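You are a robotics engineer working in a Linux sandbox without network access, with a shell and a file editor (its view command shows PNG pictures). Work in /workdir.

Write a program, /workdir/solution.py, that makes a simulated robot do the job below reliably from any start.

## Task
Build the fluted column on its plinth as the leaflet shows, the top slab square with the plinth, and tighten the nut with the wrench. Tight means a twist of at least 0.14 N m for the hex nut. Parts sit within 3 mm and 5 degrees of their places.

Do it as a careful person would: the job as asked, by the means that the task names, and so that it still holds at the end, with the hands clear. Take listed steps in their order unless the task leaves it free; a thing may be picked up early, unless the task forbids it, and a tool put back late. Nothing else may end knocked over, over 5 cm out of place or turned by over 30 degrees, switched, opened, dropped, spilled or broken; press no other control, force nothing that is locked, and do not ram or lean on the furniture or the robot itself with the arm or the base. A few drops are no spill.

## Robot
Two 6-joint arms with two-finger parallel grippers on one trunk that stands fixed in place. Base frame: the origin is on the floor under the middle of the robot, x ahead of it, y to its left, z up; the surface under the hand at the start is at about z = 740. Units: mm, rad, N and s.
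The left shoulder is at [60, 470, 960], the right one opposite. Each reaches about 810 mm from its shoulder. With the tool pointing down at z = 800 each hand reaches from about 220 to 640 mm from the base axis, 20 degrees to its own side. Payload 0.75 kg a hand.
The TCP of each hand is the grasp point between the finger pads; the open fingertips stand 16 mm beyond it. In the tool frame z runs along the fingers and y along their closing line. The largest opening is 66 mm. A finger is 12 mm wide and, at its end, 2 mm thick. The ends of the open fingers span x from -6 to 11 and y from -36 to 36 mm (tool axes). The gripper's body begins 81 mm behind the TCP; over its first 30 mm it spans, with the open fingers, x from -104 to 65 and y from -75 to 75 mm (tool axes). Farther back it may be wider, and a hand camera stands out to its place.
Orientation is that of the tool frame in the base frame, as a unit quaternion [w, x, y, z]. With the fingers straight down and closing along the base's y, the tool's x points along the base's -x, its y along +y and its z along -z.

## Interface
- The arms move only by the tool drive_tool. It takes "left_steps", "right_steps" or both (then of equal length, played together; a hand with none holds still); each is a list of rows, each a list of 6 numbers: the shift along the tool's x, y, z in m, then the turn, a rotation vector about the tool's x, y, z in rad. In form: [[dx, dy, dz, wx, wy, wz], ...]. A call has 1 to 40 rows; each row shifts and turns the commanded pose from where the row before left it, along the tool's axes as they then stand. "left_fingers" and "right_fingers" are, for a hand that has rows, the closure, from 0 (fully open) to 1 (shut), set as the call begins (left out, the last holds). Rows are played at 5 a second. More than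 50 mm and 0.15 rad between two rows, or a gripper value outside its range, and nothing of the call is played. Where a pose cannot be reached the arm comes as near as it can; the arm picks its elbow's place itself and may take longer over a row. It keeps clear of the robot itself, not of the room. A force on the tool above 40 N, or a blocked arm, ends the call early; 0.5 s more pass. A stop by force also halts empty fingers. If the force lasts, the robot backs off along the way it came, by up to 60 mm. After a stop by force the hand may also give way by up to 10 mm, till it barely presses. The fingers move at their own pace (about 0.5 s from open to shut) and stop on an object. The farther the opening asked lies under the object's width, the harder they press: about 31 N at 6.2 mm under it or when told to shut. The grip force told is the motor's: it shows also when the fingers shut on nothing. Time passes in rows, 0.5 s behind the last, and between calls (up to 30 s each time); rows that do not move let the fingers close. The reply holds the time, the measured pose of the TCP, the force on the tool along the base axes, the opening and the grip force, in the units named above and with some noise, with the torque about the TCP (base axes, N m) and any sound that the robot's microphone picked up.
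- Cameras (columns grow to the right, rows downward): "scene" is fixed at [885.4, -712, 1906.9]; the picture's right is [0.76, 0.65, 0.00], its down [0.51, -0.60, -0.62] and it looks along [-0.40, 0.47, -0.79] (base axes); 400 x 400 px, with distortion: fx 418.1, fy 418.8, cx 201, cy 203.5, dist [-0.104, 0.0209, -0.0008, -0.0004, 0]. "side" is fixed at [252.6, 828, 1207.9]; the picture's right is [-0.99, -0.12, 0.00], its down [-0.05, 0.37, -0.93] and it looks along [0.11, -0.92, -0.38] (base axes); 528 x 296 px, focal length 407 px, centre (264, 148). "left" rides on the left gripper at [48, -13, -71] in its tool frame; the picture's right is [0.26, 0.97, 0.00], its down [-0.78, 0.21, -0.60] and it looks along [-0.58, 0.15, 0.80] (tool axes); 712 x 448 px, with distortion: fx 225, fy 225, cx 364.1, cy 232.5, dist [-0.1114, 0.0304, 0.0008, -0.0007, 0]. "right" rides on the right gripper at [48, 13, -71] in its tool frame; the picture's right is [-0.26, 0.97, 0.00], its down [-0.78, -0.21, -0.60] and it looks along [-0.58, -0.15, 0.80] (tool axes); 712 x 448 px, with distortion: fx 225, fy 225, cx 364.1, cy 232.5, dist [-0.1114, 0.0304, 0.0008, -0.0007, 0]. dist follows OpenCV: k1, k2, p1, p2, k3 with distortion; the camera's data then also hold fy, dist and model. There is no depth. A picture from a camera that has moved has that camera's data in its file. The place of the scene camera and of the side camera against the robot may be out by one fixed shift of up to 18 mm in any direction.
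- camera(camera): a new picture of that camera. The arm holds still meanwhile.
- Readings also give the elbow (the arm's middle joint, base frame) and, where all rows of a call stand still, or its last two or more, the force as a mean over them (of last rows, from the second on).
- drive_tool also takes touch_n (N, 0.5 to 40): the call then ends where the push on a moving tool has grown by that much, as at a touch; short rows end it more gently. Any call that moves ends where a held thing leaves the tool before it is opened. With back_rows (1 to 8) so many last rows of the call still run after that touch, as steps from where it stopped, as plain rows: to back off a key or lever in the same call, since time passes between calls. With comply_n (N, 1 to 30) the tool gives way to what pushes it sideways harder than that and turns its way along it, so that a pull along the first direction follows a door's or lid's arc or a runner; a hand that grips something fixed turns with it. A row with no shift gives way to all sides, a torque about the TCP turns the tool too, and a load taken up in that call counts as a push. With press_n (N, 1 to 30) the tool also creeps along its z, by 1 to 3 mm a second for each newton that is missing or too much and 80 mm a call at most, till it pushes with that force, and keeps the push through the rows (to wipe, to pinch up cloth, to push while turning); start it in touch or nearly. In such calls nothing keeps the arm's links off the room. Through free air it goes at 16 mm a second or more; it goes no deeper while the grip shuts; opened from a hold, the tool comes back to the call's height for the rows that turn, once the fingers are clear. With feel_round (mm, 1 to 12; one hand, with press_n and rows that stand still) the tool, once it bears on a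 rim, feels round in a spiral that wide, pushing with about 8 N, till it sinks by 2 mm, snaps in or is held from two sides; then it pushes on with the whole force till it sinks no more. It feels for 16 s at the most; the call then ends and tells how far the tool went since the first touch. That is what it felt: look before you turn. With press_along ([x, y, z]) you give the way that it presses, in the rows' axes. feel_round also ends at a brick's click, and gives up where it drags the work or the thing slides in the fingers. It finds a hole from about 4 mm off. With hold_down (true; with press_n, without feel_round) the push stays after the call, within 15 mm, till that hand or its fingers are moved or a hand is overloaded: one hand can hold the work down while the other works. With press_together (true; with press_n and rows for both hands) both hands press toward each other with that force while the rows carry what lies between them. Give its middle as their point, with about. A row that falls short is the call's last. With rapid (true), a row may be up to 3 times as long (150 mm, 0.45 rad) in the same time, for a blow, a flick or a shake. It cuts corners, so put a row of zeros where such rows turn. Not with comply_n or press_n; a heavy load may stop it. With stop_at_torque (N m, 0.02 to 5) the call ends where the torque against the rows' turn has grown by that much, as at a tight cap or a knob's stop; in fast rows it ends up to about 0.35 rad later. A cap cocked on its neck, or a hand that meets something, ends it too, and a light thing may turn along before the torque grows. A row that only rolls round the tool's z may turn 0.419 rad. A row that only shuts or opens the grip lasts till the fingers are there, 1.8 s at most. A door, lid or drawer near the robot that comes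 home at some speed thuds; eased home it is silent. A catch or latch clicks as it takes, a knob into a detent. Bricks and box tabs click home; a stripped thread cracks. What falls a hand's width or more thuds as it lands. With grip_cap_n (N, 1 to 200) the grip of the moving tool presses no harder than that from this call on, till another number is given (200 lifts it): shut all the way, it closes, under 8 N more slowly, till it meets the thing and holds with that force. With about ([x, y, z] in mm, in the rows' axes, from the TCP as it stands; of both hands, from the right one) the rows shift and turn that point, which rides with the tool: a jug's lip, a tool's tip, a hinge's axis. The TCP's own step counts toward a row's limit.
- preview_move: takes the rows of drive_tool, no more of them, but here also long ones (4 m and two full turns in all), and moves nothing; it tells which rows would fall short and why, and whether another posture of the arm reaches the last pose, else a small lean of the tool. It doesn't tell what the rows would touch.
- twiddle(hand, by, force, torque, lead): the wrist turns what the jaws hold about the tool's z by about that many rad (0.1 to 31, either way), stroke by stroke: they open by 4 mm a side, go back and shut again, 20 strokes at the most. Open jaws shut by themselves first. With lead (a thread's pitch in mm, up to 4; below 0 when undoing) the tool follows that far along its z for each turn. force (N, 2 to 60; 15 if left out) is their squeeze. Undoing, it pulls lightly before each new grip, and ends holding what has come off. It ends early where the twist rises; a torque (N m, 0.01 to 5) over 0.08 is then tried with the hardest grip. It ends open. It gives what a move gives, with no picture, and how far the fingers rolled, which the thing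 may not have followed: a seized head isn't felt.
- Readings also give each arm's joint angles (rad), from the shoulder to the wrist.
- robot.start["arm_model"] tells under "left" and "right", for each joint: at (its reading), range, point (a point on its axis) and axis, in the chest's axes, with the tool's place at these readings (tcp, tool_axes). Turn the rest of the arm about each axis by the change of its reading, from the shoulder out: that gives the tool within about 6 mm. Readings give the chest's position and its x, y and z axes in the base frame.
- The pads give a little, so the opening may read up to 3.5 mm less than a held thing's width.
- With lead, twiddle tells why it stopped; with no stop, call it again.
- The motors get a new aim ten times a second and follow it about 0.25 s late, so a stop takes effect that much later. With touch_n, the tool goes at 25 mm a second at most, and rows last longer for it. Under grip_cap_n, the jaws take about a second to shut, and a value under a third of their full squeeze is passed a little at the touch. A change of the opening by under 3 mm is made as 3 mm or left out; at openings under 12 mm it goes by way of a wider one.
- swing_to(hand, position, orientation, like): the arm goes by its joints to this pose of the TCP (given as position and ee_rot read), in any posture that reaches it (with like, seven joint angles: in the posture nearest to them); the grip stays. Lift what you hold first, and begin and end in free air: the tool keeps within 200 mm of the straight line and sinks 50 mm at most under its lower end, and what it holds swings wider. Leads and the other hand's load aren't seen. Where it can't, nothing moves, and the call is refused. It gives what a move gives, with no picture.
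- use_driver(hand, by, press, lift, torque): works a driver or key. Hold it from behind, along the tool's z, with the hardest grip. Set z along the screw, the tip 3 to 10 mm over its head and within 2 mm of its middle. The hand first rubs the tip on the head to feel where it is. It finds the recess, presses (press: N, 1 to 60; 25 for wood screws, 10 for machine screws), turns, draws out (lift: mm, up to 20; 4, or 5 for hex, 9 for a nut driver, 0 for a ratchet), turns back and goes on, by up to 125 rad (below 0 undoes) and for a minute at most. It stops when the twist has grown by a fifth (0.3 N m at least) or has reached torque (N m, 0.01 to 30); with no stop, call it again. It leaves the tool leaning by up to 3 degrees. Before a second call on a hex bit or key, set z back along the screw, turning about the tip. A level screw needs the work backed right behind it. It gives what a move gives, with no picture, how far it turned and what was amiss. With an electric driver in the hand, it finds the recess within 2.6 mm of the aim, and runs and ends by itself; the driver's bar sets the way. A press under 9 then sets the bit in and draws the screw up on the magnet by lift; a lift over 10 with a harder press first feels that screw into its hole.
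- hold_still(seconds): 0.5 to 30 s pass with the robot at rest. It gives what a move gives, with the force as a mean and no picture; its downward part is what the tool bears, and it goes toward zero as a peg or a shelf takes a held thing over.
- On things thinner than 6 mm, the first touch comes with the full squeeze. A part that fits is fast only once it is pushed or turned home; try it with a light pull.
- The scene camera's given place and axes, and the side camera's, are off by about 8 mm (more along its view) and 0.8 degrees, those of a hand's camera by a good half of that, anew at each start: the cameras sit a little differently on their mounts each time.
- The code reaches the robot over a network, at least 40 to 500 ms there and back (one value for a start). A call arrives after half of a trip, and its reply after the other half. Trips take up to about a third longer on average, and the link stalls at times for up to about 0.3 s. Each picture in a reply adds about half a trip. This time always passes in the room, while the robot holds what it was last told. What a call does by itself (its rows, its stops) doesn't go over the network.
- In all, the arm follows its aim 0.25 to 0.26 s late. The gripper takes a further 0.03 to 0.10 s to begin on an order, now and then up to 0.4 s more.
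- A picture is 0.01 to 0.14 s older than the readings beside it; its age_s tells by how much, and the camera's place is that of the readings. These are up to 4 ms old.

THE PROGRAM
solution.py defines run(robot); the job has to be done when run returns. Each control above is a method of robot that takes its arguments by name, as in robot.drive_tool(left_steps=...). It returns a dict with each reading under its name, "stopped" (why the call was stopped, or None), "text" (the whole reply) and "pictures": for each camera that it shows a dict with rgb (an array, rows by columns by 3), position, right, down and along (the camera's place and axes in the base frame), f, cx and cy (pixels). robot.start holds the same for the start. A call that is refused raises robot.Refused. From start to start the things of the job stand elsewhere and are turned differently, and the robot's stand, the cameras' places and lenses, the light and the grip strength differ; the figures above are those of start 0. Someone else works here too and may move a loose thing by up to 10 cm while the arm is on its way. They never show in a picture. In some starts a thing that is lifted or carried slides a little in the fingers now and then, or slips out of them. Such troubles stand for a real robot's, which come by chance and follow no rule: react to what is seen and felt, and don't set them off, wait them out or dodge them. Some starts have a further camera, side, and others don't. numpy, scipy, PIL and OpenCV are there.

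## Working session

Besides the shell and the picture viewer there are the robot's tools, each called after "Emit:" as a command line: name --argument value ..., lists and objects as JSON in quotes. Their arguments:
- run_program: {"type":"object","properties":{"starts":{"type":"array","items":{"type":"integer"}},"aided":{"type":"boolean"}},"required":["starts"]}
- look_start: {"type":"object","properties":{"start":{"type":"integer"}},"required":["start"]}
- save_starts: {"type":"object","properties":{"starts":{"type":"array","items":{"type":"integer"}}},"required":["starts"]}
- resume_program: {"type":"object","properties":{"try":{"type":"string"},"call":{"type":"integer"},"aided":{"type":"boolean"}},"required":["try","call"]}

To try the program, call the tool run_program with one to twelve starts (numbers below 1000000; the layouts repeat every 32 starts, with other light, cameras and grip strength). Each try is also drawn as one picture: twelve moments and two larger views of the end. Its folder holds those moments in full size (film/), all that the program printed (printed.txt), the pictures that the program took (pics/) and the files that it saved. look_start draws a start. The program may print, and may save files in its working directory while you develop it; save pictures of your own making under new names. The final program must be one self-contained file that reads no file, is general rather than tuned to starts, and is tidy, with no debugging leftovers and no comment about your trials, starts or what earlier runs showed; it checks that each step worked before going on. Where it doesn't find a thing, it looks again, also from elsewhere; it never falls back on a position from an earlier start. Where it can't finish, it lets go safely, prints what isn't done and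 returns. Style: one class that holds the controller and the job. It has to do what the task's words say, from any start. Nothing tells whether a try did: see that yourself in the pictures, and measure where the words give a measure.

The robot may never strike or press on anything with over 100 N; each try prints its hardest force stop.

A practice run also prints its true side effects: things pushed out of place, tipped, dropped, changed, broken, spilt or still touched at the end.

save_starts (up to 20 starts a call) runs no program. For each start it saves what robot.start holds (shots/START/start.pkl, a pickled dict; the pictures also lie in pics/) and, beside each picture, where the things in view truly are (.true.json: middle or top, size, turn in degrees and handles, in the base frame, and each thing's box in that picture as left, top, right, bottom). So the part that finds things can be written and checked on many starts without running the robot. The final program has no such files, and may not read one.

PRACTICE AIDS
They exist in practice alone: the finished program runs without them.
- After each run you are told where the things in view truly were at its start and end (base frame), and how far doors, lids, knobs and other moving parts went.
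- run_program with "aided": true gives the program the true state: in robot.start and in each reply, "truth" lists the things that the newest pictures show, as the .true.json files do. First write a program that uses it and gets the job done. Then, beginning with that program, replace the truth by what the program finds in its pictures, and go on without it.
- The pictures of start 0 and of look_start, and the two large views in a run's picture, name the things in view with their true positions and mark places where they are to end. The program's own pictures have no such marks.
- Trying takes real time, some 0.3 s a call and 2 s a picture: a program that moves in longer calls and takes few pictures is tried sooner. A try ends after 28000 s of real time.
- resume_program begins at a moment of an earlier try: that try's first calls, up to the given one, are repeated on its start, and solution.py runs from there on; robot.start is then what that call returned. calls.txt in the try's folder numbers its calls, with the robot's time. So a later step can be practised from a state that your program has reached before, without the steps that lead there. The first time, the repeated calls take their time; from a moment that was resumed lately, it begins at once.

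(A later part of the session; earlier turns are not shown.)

```bash
cd /workdir; ls; wc -l src/*.py
```

```text
build.py
dev.py
devlog.py
errfit.py
lib0.py
mock.py
o1.txt
o2.txt
pics
plan1.pkl
plan1.py
runs
sfm.py
shots
solution.py
src
start0
t1.py
t10.py
t11.py
t12.py
t13.py
t14.py
t15.py
t16.py
t17.py
t18.py
t19.py
t2.py
t20.py
t21.py
t22.py
t23.py
t24.py
t3.py
t4.py
t5.py
t6.py
t7.py
t8.py
t9.py
up.py
v
views6.pkl
wd.py
x7.py
x8.py
x9.py
  296 src/10_geom.py
   39 src/15_hand.py
  202 src/20_plan.py
  192 src/25_mesh.py
  108 src/30_parts.py
  325 src/50_ctrl.py
  201 src/60_carry.py
   61 src/70_job.py
 1424 total
```

```bash
cd /workdir; cat src/10_geom.py src/15_hand.py src/20_plan.py
```

```text
"""Builds the fluted column and tightens its nut.  Units: mm, rad, N; poses are 4 x 4 matrices."""
import functools
import itertools
from types import SimpleNamespace as Record

import cv2
import numpy as np
from scipy import ndimage
from scipy.optimize import linear_sum_assignment
from scipy.spatial.transform import Rotation

cv2.setNumThreads(1)
deg = np.radians
UP = np.array([0.0, 0.0, 1.0])
SIDE = {"left": 1, "right": -1}
OTHER = {"left": "right", "right": "left"}
TABLE = 740.0


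# ---------------------------------------------------------------- poses

def unit(v):
    v = np.asarray(v, float)
    return v / (np.linalg.norm(v, axis=-1, keepdims=True) + 1e-12)


def wrap(angle, period=2 * np.pi):
    return (angle + period / 2) % period - period / 2


def shift(x=0.0, y=0.0, z=0.0):
    T = np.eye(4)
    T[:3, 3] = x, y, z
    return T


def turn(axis, angle):
    T = np.eye(4)
    i, j = (axis + 1) % 3, (axis + 2) % 3
    T[i, i] = T[j, j] = np.cos(angle)
    T[j, i] = np.sin(angle)
    T[i, j] = -T[j, i]
    return T


def rot_x(angle):
    return turn(0, angle)


def rot_y(angle):
    return turn(1, angle)


def rot_z(angle):
    return turn(2, angle)


def frame(origin, z, y):
    """The pose at origin with this z axis and a y axis as near to y as may be."""
    T = shift(*origin)
    T[:3, 2] = unit(z)
    T[:3, 0] = unit(np.cross(y, z))
    T[:3, 1] = np.cross(T[:3, 2], T[:3, 0])
    return T


def inv(T):
    out = np.eye(4)
    out[:3, :3] = T[:3, :3].T
    out[:3, 3] = -T[:3, :3].T @ T[:3, 3]
    return out


def apply(T, points):
    return np.asarray(points) @ T[:3, :3].T + T[:3, 3]


def twist_pose(six):
    T = shift(*six[:3])
    T[:3, :3] = cv2.Rodrigues(np.array(six[3:], float))[0]
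    return T


def pose_twist(T):
    return np.r_[T[:3, 3], Rotation.from_matrix(T[:3, :3]).as_rotvec()]


def between(A, B, share):
    return A @ twist_pose(pose_twist(inv(A) @ B) * share)


def gap(A, B):
    """Distance and angle between two poses."""
    six = pose_twist(inv(A) @ B)
    return np.linalg.norm(six[:3]), np.linalg.norm(six[3:])


def heading(T):
    return np.arctan2(T[1, 0], T[0, 0])


DOWN = rot_y(np.pi)


# ---------------------------------------------------------------- the arms

UPPER_ARM, ELBOW_OFFSET, FOREARM, HAND = 300.0, 59.55, 300.0, 199.7
JOINT_LOW = np.array([-3.054, -1.815, 0.035, -3.054, -1.833, -3.054])
JOINT_HIGH = np.array([3.054, 1.222, 3.107, 3.054, 2.199, 3.054])
JOINT_LEVERS = np.array([600.0, 550, 400, 220, 250, 110])
MOST_FOLDED = 3.2
SHOULDER = {hand: np.array([60.0, 470.0 * s, 960.0]) for hand, s in SIDE.items()}
MOUNT = {hand: shift(48.1, -12.7 * s, -70.9) @ rot_z(deg(165.17) * s) @ rot_y(deg(36.63)) @ rot_z(-np.pi / 2)
         for hand, s in SIDE.items()}


def arm_frames(hand, q):
    """The frames behind each of the six joints; the last is the tool's."""
    s = SIDE[hand]
    waist = shift(*SHOULDER[hand]) @ rot_z(-s * q[0])
    upper = waist @ rot_y(q[1])
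    elbow = upper @ shift(ELBOW_OFFSET, 0, UPPER_ARM) @ rot_y(q[2])
    roll = elbow @ shift(z=FOREARM) @ rot_z(-s * q[3])
    wrist = roll @ rot_y(q[4])
    return waist, upper, elbow, roll, wrist, wrist @ rot_z(-s * q[5]) @ shift(z=HAND)


def forward(hand, q):
    return arm_frames(hand, q)[5]


def jacobian(hand, q):
    """Shift of the TCP and turn of the tool (base axes) for each radian of each joint."""
    frames = np.array(arm_frames(hand, q))
    axes = frames[np.arange(6), :3, [2, 1, 1, 2, 1, 2]] * np.array([-SIDE[hand], 1, 1, -SIDE[hand], 1, -SIDE[hand]])[:, None]
    return np.vstack([np.cross(axes, frames[5, :3, 3] - frames[:, :3, 3]).T, axes.T])


def turns(axis, angles):
    R = np.zeros((len(angles), 3, 3))
    i, j = (axis + 1) % 3, (axis + 2) % 3
    R[:, axis, axis] = 1
    R[:, i, i] = R[:, j, j] = np.cos(angles)
    R[:, j, i] = np.sin(angles)
    R[:, i, j] = -R[:, j, i]
    return R


def inverse(hand, poses):
    """Joint angles (elbow up, wrist bent forward) for one tool pose or a stack of them; NaN where too far."""
    s, T = SIDE[hand], np.reshape(poses, (-1, 4, 4))
    x, y, z = (T[:, :3, 3] - HAND * T[:, :3, 2] - SHOULDER[hand]).T
    link, lean = np.hypot(ELBOW_OFFSET, UPPER_ARM), np.arctan2(ELBOW_OFFSET, UPPER_ARM)
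    cosine = (x * x + y * y + z * z - link ** 2 - FOREARM ** 2) / (2 * link * FOREARM)
    bend = np.arccos(np.where(np.abs(cosine) <= 1, cosine, np.nan))
    q1, q3 = -s * np.arctan2(y, x), bend + lean
    q2 = np.arctan2(np.hypot(x, y), z) - np.arctan2(FOREARM * np.sin(bend), link + FOREARM * cosine) - lean
    M = turns(1, -q2 - q3) @ turns(2, s * q1) @ T[:, :3, :3]
    Q = np.c_[q1, q2, q3, -s * np.arctan2(M[:, 1, 2], M[:, 0, 2]), np.arccos(np.clip(M[:, 2, 2], -1, 1)),
              -s * np.arctan2(M[:, 2, 1], -M[:, 2, 0])]
    return Q.reshape(np.shape(poses)[:-2] + (6,))


def ease(Q):
    """How far (rad) the arm is from its limits, from being stretched or folded up, and from a straight wrist."""
    spare = np.minimum(Q - JOINT_LOW, JOINT_HIGH - Q).min(-1) - 0.05
    posture = np.minimum(np.minimum(Q[..., 2] - 0.36, MOST_FOLDED - Q[..., 2] + Q[..., 1]), Q[..., 4] - 0.17)
    return np.nan_to_num(np.minimum(spare, posture), nan=-1.0)


def ease_along(Q):
    """The least ease along ways of joint angles (last but one axis); -1 where the wrist would have to jump."""
    jump = np.nan_to_num(np.abs(np.diff(Q, axis=-2))).max((-1, -2), initial=0)
    return np.where(jump > 0.9, -1.0, ease(Q).min(-1))


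# ---------------------------------------------------------------- the hand cameras

class View:
    """A hand camera's picture, with both arms' motor angles and openings at that time."""

    def __init__(self, hand, picture, joints, widths, errors):
        self.hand, self.joints, self.widths = hand, joints, widths
        self.rgb = np.ascontiguousarray(picture["rgb"][:, :, :3])
        self.focal = np.array([picture["f"], picture.get("fy", picture["f"])], float)
        self.centre = np.array([picture["cx"], picture["cy"]], float) - 0.5
        self.dist = np.array(picture.get("dist", np.zeros(5)), float)
        self.adopt(errors)

    def adopt(self, errors):
        """Works out where the tools and the camera were, and which pixels the own fingers leave clear."""
        self.tools = {hand: forward(hand, self.joints[hand] + errors[hand][:6]) for hand in SIDE}
        self.pose = self.camera_pose(errors[self.hand])
        self.eye = self.pose[:3, 3]
        covered = np.zeros(self.rgb.shape[:2], np.uint8)
        for side in (-1, 1):
            corners = np.array(finger_sections(self.widths[self.hand], side))
            points = apply(self.tools[self.hand], np.linspace(corners[:-1], corners[1:], 8).reshape(-1, 3))
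            pixels = self.project(points[(points - self.eye) @ self.pose[:3, 2] > 2])
            cv2.fillConvexPoly(covered, cv2.convexHull(np.clip(pixels, -3000, 3000).astype(np.int32)), 1)
        rim = 9 if errors[self.hand].any() else 45
        self.clear = cv2.dilate(covered, np.ones((rim, rim), np.uint8)) == 0

    def move(self, T):
        """Takes the camera and its hand to have stood elsewhere."""
        self.pose, self.tools[self.hand] = T @ self.pose, T @ self.tools[self.hand]
        self.eye = self.pose[:3, 3]

    def tones(self):
        """Brightness and two colour differences, on a scale on which light and shade count alike."""
        r, g, b = np.log(cv2.GaussianBlur(self.rgb.astype(np.float32), (0, 0), 0.6) + 25).transpose(2, 0, 1)
        return np.dstack([(r + g + b) / 3, 1.6 * (r - g), 0.8 * (g - b)])

    def camera_pose(self, errors):
        """The camera's pose, given six offsets of the joints and six of the camera on its mount."""
        return forward(self.hand, self.joints[self.hand] + errors[:6]) @ MOUNT[self.hand] @ twist_pose(errors[6:])

    def project(self, points):
        """Pixels of points in the base frame; far outside the picture for what lies behind or beside it."""
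        local = (points - self.eye) @ self.pose[:3, :3]
        depth = np.maximum(local[..., 2], 1e-3)
        x, y = local[..., 0] / depth, local[..., 1] / depth
        r2 = np.minimum(x * x + y * y, 6.0)
        k1, k2, p1, p2, k3 = self.dist
        radial = 1 + r2 * (k1 + r2 * (k2 + r2 * k3))
        x, y = np.clip(x, -20, 20), np.clip(y, -20, 20)
        return np.stack([x * radial + 2 * p1 * x * y + p2 * (r2 + 2 * x * x),
                         y * radial + p1 * (r2 + 2 * y * y) + 2 * p2 * x * y], -1) * self.focal + self.centre

    def bearings(self, pixels):
        """Unit rays through pixels, in the camera's axes."""
        flat = (np.asarray(pixels, float).reshape(-1, 1, 2) - self.centre) / self.focal
        ideal = cv2.undistortPointsIter(flat, np.eye(3), self.dist, None, None, (3, 30, 1e-8))[:, 0]
        return unit(np.c_[ideal, np.ones(len(ideal))])

    def rays(self, pixels):
        return self.bearings(pixels) @ self.pose[:3, :3].T

    def shows(self, pixels, margin=0):
        """Which pixels lie in the picture and clear of the fingers."""
        height, width = self.clear.shape
        u, v = np.moveaxis(np.round(pixels).astype(int), -1, 0)
        inside = (u >= margin) & (u < width - margin) & (v >= margin) & (v < height - margin)
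        return inside & self.clear[np.clip(v, 0, height - 1), np.clip(u, 0, width - 1)]


ERROR_PRIOR = np.r_[deg([0.6, 0.6, 0.6, 2.0, 2.0, 3.0]), 4.0, 4.0, 4.0, deg([0.45, 0.45, 0.45])]


def match_features(views):
    """Pairs of rays (camera axes) on the same feature in two views: first view, second view, ray, ray."""
    sift = cv2.SIFT_create(1300, contrastThreshold=0.015)
    features = []
    for view in views:
        points, codes = sift.detectAndCompute(cv2.cvtColor(view.rgb, cv2.COLOR_RGB2GRAY), view.clear.astype(np.uint8))
        if codes is None or len(codes) < 10:
            features.append(None)
            continue
        pixels = np.array([p.pt for p in points]) - 0.25
        features.append((view.bearings(pixels), np.sqrt(codes / codes.sum(1, keepdims=True))))
    pairs = []
    for (i, a), (j, b) in itertools.combinations(enumerate(features), 2):
        if a is None or b is None or views[i].pose[:3, 2] @ views[j].pose[:3, 2] < 0.2:
            continue
        likeness = a[1] @ b[1].T
        best = likeness.argmax(1)
        two = 1 - np.partition(likeness, -2, axis=1)[:, -2:]
        keep = np.nonzero((two[:, 1] < 0.6 * two[:, 0]) & (likeness.argmax(0)[best] == np.arange(len(best))))[0]
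        pairs.append((np.full(len(keep), i), np.full(len(keep), j), a[0][keep], b[0][best[keep]]))
    return [np.concatenate(column) for column in zip(*pairs)]


def calibrate_arms(views):
    """Finds both arms' joint offsets and camera mounts, such that rays on the same feature meet."""
    first, second, ray_a, ray_b = match_features(views)
    owner = np.array([list(SIDE).index(view.hand) for view in views])
    prior = np.tile(ERROR_PRIOR, 2)

    def misses(errors):
        poses = np.array([view.camera_pose(errors.reshape(2, 12)[k]) for view, k in zip(views, owner)])
        a = np.einsum("nij,nj->ni", poses[first, :3, :3], ray_a)
        b = np.einsum("nij,nj->ni", poses[second, :3, :3], ray_b)
        base = unit(poses[second, :3, 3] - poses[first, :3, 3])
        normal_a, normal_b = np.cross(base, a), np.cross(base, b)
        return 225 * (normal_a * b).sum(1) / np.sqrt((normal_a ** 2).sum(1) + (normal_b ** 2).sum(1) + 0.01)

    errors = np.zeros(24)
    for step, scale in enumerate(np.r_[np.geomspace(12, 0.5, 14), [0.5] * 6]):
        miss = misses(errors)
        if step % 4 == 0:
            slope = np.array([(misses(errors + 1e-3 * row) - miss) / 1e-3 for row in np.diag(prior)]).T
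        weight = 1 / (1 + (miss / scale) ** 2) ** 2 / scale ** 2 / 4
        normal = slope.T @ (slope * weight[:, None]) + np.eye(24)
        errors -= prior * np.linalg.solve(normal, slope.T @ (weight * miss) + errors / prior)
    return dict(zip(SIDE, errors.reshape(2, 12))), int((np.abs(misses(errors)) < 0.7).sum())


# ---------------------------------------------------------------- the gripper's shape

OPEN = 66.0
TIP = np.array([2.7, 0.0, 15.0])
TIP_HALF = 4.3
# Sections of a finger: z, least and greatest x, inner and outer y beyond half the opening.
FINGER = np.array([(-75, -24, 24, 7.5, 27), (-55, -27, 29, 7.5, 27), (-45, -24, 29, 6.3, 25), (-33, -19.5, 20.5, 5, 22),
                   (15, -1.6, 7, 0.2, 1.4)])


def finger_sections(width, side):
    sections = []
    for z, x0, x1, inner, outer in FINGER:
        y0, y1 = sorted((side * (width / 2 + inner), side * (width / 2 + outer)))
        sections.append([(x0, y0, z), (x1, y0, z), (x1, y1, z), (x0, y1, z)])
    return sections


def finger_balls():
    balls = []
    for z, count in (14, 2), (9, 3), (2, 3), (-7, 3), (-19, 3), (-35, 3), (-58, 3):
        x0, x1, inner, outer = (np.interp(z, FINGER[:, 0], column) for column in FINGER.T[1:])
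        radius = (outer - inner) * 0.58
        balls += [(x, (inner + outer) / 2, z, radius) for x in np.linspace(x0 + 0.8 * radius, x1 - 0.8 * radius, count)]
    return np.array(balls)


FINGER_BALLS = finger_balls()
BODY_BALLS = np.array([(x, y, -93, 22) for x in (-11, 11) for y in (-60, -30, 0, 30, 60)]
                      + [(0, y, -128, 38) for y in (-20, 20)] + [(0, 0, -165, 40), (50, -13, -78, 15),
                                                                 (-48, 0, -122, 30), (-82, 0, -118, 34)], float)


def hand_balls(hand, width):
    """Balls (x, y, z and radius, in tool axes) that cover the gripper at this opening."""
    finger = FINGER_BALLS + [0, width / 2, 0, 0]
    return np.vstack([finger, finger * [1, -1, 1, 1], BODY_BALLS * [1, SIDE[hand], 1, 1]])


# ---------------------------------------------------------------- room for the arms

def solid(pose, half, rounding=0.0, wall=None):
    """An obstacle: a box with rounded upright edges; with wall, only a shell that thick about its sides."""
    return Record(pose=pose, half=np.array(half, float), rounding=rounding, wall=wall)


def moved(solids, pose):
    return [solid(pose @ s.pose, s.half, s.rounding, s.wall) for s in solids]


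def distance_to(thing, points):
    local = np.abs((points - thing.pose[:3, 3]) @ thing.pose[:3, :3])
    dx, dy = local[..., 0] - thing.half[0] + thing.rounding, local[..., 1] - thing.half[1] + thing.rounding
    side = np.hypot(np.maximum(dx, 0), np.maximum(dy, 0)) + np.minimum(np.maximum(dx, dy), 0) - thing.rounding
    if thing.wall is not None:
        side = np.abs(side + thing.wall / 2) - thing.wall / 2
    dz = local[..., 2] - thing.half[2]
    return np.hypot(np.maximum(side, 0), np.maximum(dz, 0)) + np.minimum(np.maximum(side, dz), 0)


def clearances(points, radii, solids, far):
    """How far each ball is from the nearest solid, far at most."""
    flat, radii = points.reshape(-1, 3), np.broadcast_to(radii, points.shape[:-1]).ravel()
    least, x, y, z = np.full(len(flat), float(far)), *flat.T.copy()
    reach = radii + far
    for thing in solids:
        middle, half = thing.pose[:3, 3], np.abs(thing.pose[:3, :3]) @ thing.half
        near = np.nonzero((z - reach < middle[2] + half[2]) & (np.abs(x - middle[0]) < half[0] + reach)
                          & (np.abs(y - middle[1]) < half[1] + reach))[0]
        if len(near):
            least[near] = np.minimum(least[near], distance_to(thing, flat[near]) - radii[near])
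    return least.reshape(points.shape[:-1])


def batch_frames(hand, Q):
    """Elbow, wrist and tool axes for many sets of joint angles."""
    s = SIDE[hand]
    upper = turns(2, -s * Q[:, 0]) @ turns(1, Q[:, 1])
    elbow = SHOULDER[hand] + upper @ [ELBOW_OFFSET, 0, UPPER_ARM]
    fore = upper @ turns(1, Q[:, 2])
    wrist = elbow + FOREARM * fore[:, :, 2]
    return elbow, wrist, fore @ turns(2, -s * Q[:, 3]) @ turns(1, Q[:, 4]) @ turns(2, -s * Q[:, 5])


ARM_SHARES = np.array([0.0, 0.2, 0.35, 0.5, 0.62, 0.74, 0.87, 1.0])
ARM_RADII = np.array([45.0, 35, 35, 38, 42, 42, 42, 42])


def body_points(hand, Q, balls):
    """Centres (one set for each row of Q) and radii of the balls on the tool and along the forearm."""
    elbow, wrist, R = batch_frames(hand, np.atleast_2d(Q))
    tool = wrist[:, None] + (balls[:, :3] + [0, 0, HAND]) @ R.transpose(0, 2, 1)
    arm = elbow[:, None] + (wrist - elbow)[:, None] * ARM_SHARES[:, None]
    return np.concatenate([tool, arm], 1), np.r_[balls[:, 3], ARM_RADII]


def arm_solids(hand, q, width):
    """An arm at these joint angles, as an obstacle for the other."""
    _, upper, elbow, _, _, tool = arm_frames(hand, q)
    return ([solid(upper @ shift(20, 0, 150), (60, 45, 190), 20), solid(elbow @ shift(z=150), (45, 45, 195), 30)]
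            + moved([solid(shift(z=-150), (40, 45, 50), 25), solid(shift(z=-92), (30, 78, 20)),
                     solid(shift(-20, 0, -108), (88, 26, 42)), solid(shift(z=-50), (28, width / 2 + 27, 25)),
                     solid(shift(2, 0, -5), (15, width / 2 + 14, 21))], tool))


class Room:
    """What one arm, with its load, has to keep clear of."""

    def __init__(self, hand, balls, solids):
        self.hand, self.balls = hand, balls
        self.solids = solids + [solid(shift(*SHOULDER[hand] - [0, 0, 60]), (75, 75, 110), 75)]

    def clearance(self, Q, far=45.0):
        """The least distance to anything, at most far, for each set of joint angles."""
        return clearances(*body_points(self.hand, Q, self.balls), self.solids, far).min(1)

    def path(self, start, goal, rng, margin):
        """Waypoints from start to goal; the margin kept dwindles to what the ends have. None if none is found."""
        ends = np.array([start, goal])
        end_points, end_room = body_points(self.hand, ends, self.balls)[0], self.clearance(ends) - 1.0

        def is_free(a, b):
            Q = np.linspace(a, b, int(np.abs(b - a) @ JOINT_LEVERS / 14) + 2)
            for part in (Q[2::4], Q[0::4], Q[1::2]):
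                if len(part):
                    points, radii = body_points(self.hand, part, self.balls)
                    gone = np.linalg.norm(points[:, None] - end_points, axis=3)
                    wanted = np.minimum((end_room[:, None] + 0.2 * np.maximum(gone - 12, 0)).min(1), margin)
                    if (clearances(points, radii, self.solids, margin + 1) < wanted).any():
                        return False
            return (Q[:, 2] - Q[:, 1] < max(MOST_FOLDED, (ends[:, 2] - ends[:, 1]).max() + 0.01)).all()

        if is_free(start, goal):
            return [start, goal]
        trees = [[(start, None)], [(goal, None)]]
        low = np.maximum(ends.min(0) - [0.4, 0.9, 0.7, 0.7, 0.7, 0.5], JOINT_LOW + 0.1)
        high = np.minimum(ends.max(0) + [0.4, 0.2, 0.5, 0.7, 0.7, 0.5], JOINT_HIGH - 0.1)
        low[2], low[4] = max(low[2], 0.45), max(low[4], 0.3)

        def grow(tree, target, stride):
            parent = int(np.argmin(np.abs(np.array([q for q, _ in tree]) - target) @ JOINT_LEVERS))
            q = tree[parent][0]
            step = q + (target - q) * min(1.0, stride / (np.abs(target - q) @ JOINT_LEVERS + 1e-6))
            if not is_free(q, step):
                return False
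            tree.append((step, parent))
            return True

        for tree in trees:
            for lift in [0, -0.15, 0.1, 0, 0, 0], [0, -0.4, 0.2, 0, 0, 0], [0, -0.4, 0.55, 0, 0, 0]:
                grow(tree, np.clip(tree[0][0] + lift, low, high), 1e6)
        for attempt in range(500):
            tree, other = trees[attempt % 2], trees[1 - attempt % 2]
            if ((attempt < 2 or grow(tree, rng.uniform(low, high), rng.choice([60, 200, 600])))
                    and grow(other, tree[-1][0], 1e6)):
                halves = []
                for branch in trees:
                    node, half = len(branch) - 1, []
                    while node is not None:
                        half.append(branch[node][0])
                        node = branch[node][1]
                    halves.append(half)
                return shorten(halves[0][::-1] + halves[1][1:], is_free, rng)
        return None


def shorten(path, is_free, rng):
    for attempt in range(16):
        k = 0
        while attempt % 5 == 0 and k < len(path) - 2:
            if is_free(path[k], path[k + 2]):
                del path[k + 1]
            else:
                k += 1
        if len(path) == 2:
            break
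        k, share = rng.integers(1, len(path) - 1), rng.uniform(0.2, 0.8)
        corner = path[k] + (path[k - 1] * share + path[k + 1] * (1 - share) - path[k]) * rng.uniform(0.1, 0.6, 6)
        if is_free(path[k - 1], corner) and is_free(corner, path[k + 1]):
            path[k] = corner
    return path


BACK_OFF = 42.0


class Station:
    """One hand taking a part from a place, or bringing it there along a way; rates each grasp of the part."""

    def __init__(self, hand, kind, way, solids, play, extra=0.0):
        self.hand, self.kind, self.way, self.solids, self.play = hand, kind, way, solids, play
        tools = np.array(way) @ np.array([hold.tool for hold in kind.grasps])[:, None]
        self.Q = inverse(hand, np.concatenate([tools] + [tools[:, -1:] @ shift(z=-BACK_OFF * k / 3) for k in (1, 2, 3)], 1))
        spare = ease_along(self.Q)
        self.bound = np.where(spare > 0.01, 0.25 / (np.abs(spare) + 0.03), np.inf) + extra
        self.costs = {}

    def cost(self, k):
        if k not in self.costs:
            balls = hand_balls(self.hand, self.kind.grasps[k].width + 2 * self.play)
            balls[:, 3] += np.minimum(0.06 * (TIP[2] - balls[:, 2]), 8)
            room = Room(self.hand, balls, self.solids).clearance(self.Q[k], 12).min()
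            self.costs[k] = self.bound[k] + 4 / (room + 0.5) if room > 0.3 else np.inf
        return self.costs[k]


def best_carry(takes, puts, patience=400):
    """The cheapest way to carry a part from one of these stations to one of those, in one grasp; None if none."""
    pairs = [(take, put) for take in takes for put in puts if take.hand == put.hand]
    if not pairs:
        return None
    own = np.array([hold.cost for hold in takes[0].kind.grasps])
    bounds = np.array([take.bound + put.bound + own for take, put in pairs])
    best = None
    for index in np.argsort(bounds, axis=None):
        pair, k = divmod(index, len(own))
        if bounds[pair, k] + 0.7 >= (best.cost if best else np.inf) or patience < 0:
            break
        take, put = pairs[pair]
        patience -= (k not in take.costs) + (k not in put.costs)
        if take.cost(k) < np.inf and take.cost(k) + put.cost(k) + own[k] < (best.cost if best else np.inf):
            best = Record(cost=take.cost(k) + put.cost(k) + own[k], hand=take.hand, grasp=take.kind.grasps[k],
                          start=take.way[-1], way=put.way, staged=False)
    return best


def carry_costs(takes, choices):
    """The cost of the best carry to each of several lists of stations; a fixed high one where it takes two grasps."""
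    carries = [best_carry(takes, puts, 60) for puts in choices]
    return [min(carry.cost, 12.0) if carry else 12.0 for carry in carries]


def cheapest(stations, count):
    """For each hand and grasp, the least cost among these stations."""
    costs = {hand: np.full(count, np.inf) for hand in SIDE}
    for station in stations:
        for k in np.nonzero(station.bound + 0.3 < costs[station.hand])[0]:
            costs[station.hand][k] = min(costs[station.hand][k], station.cost(k))
    return costs
```

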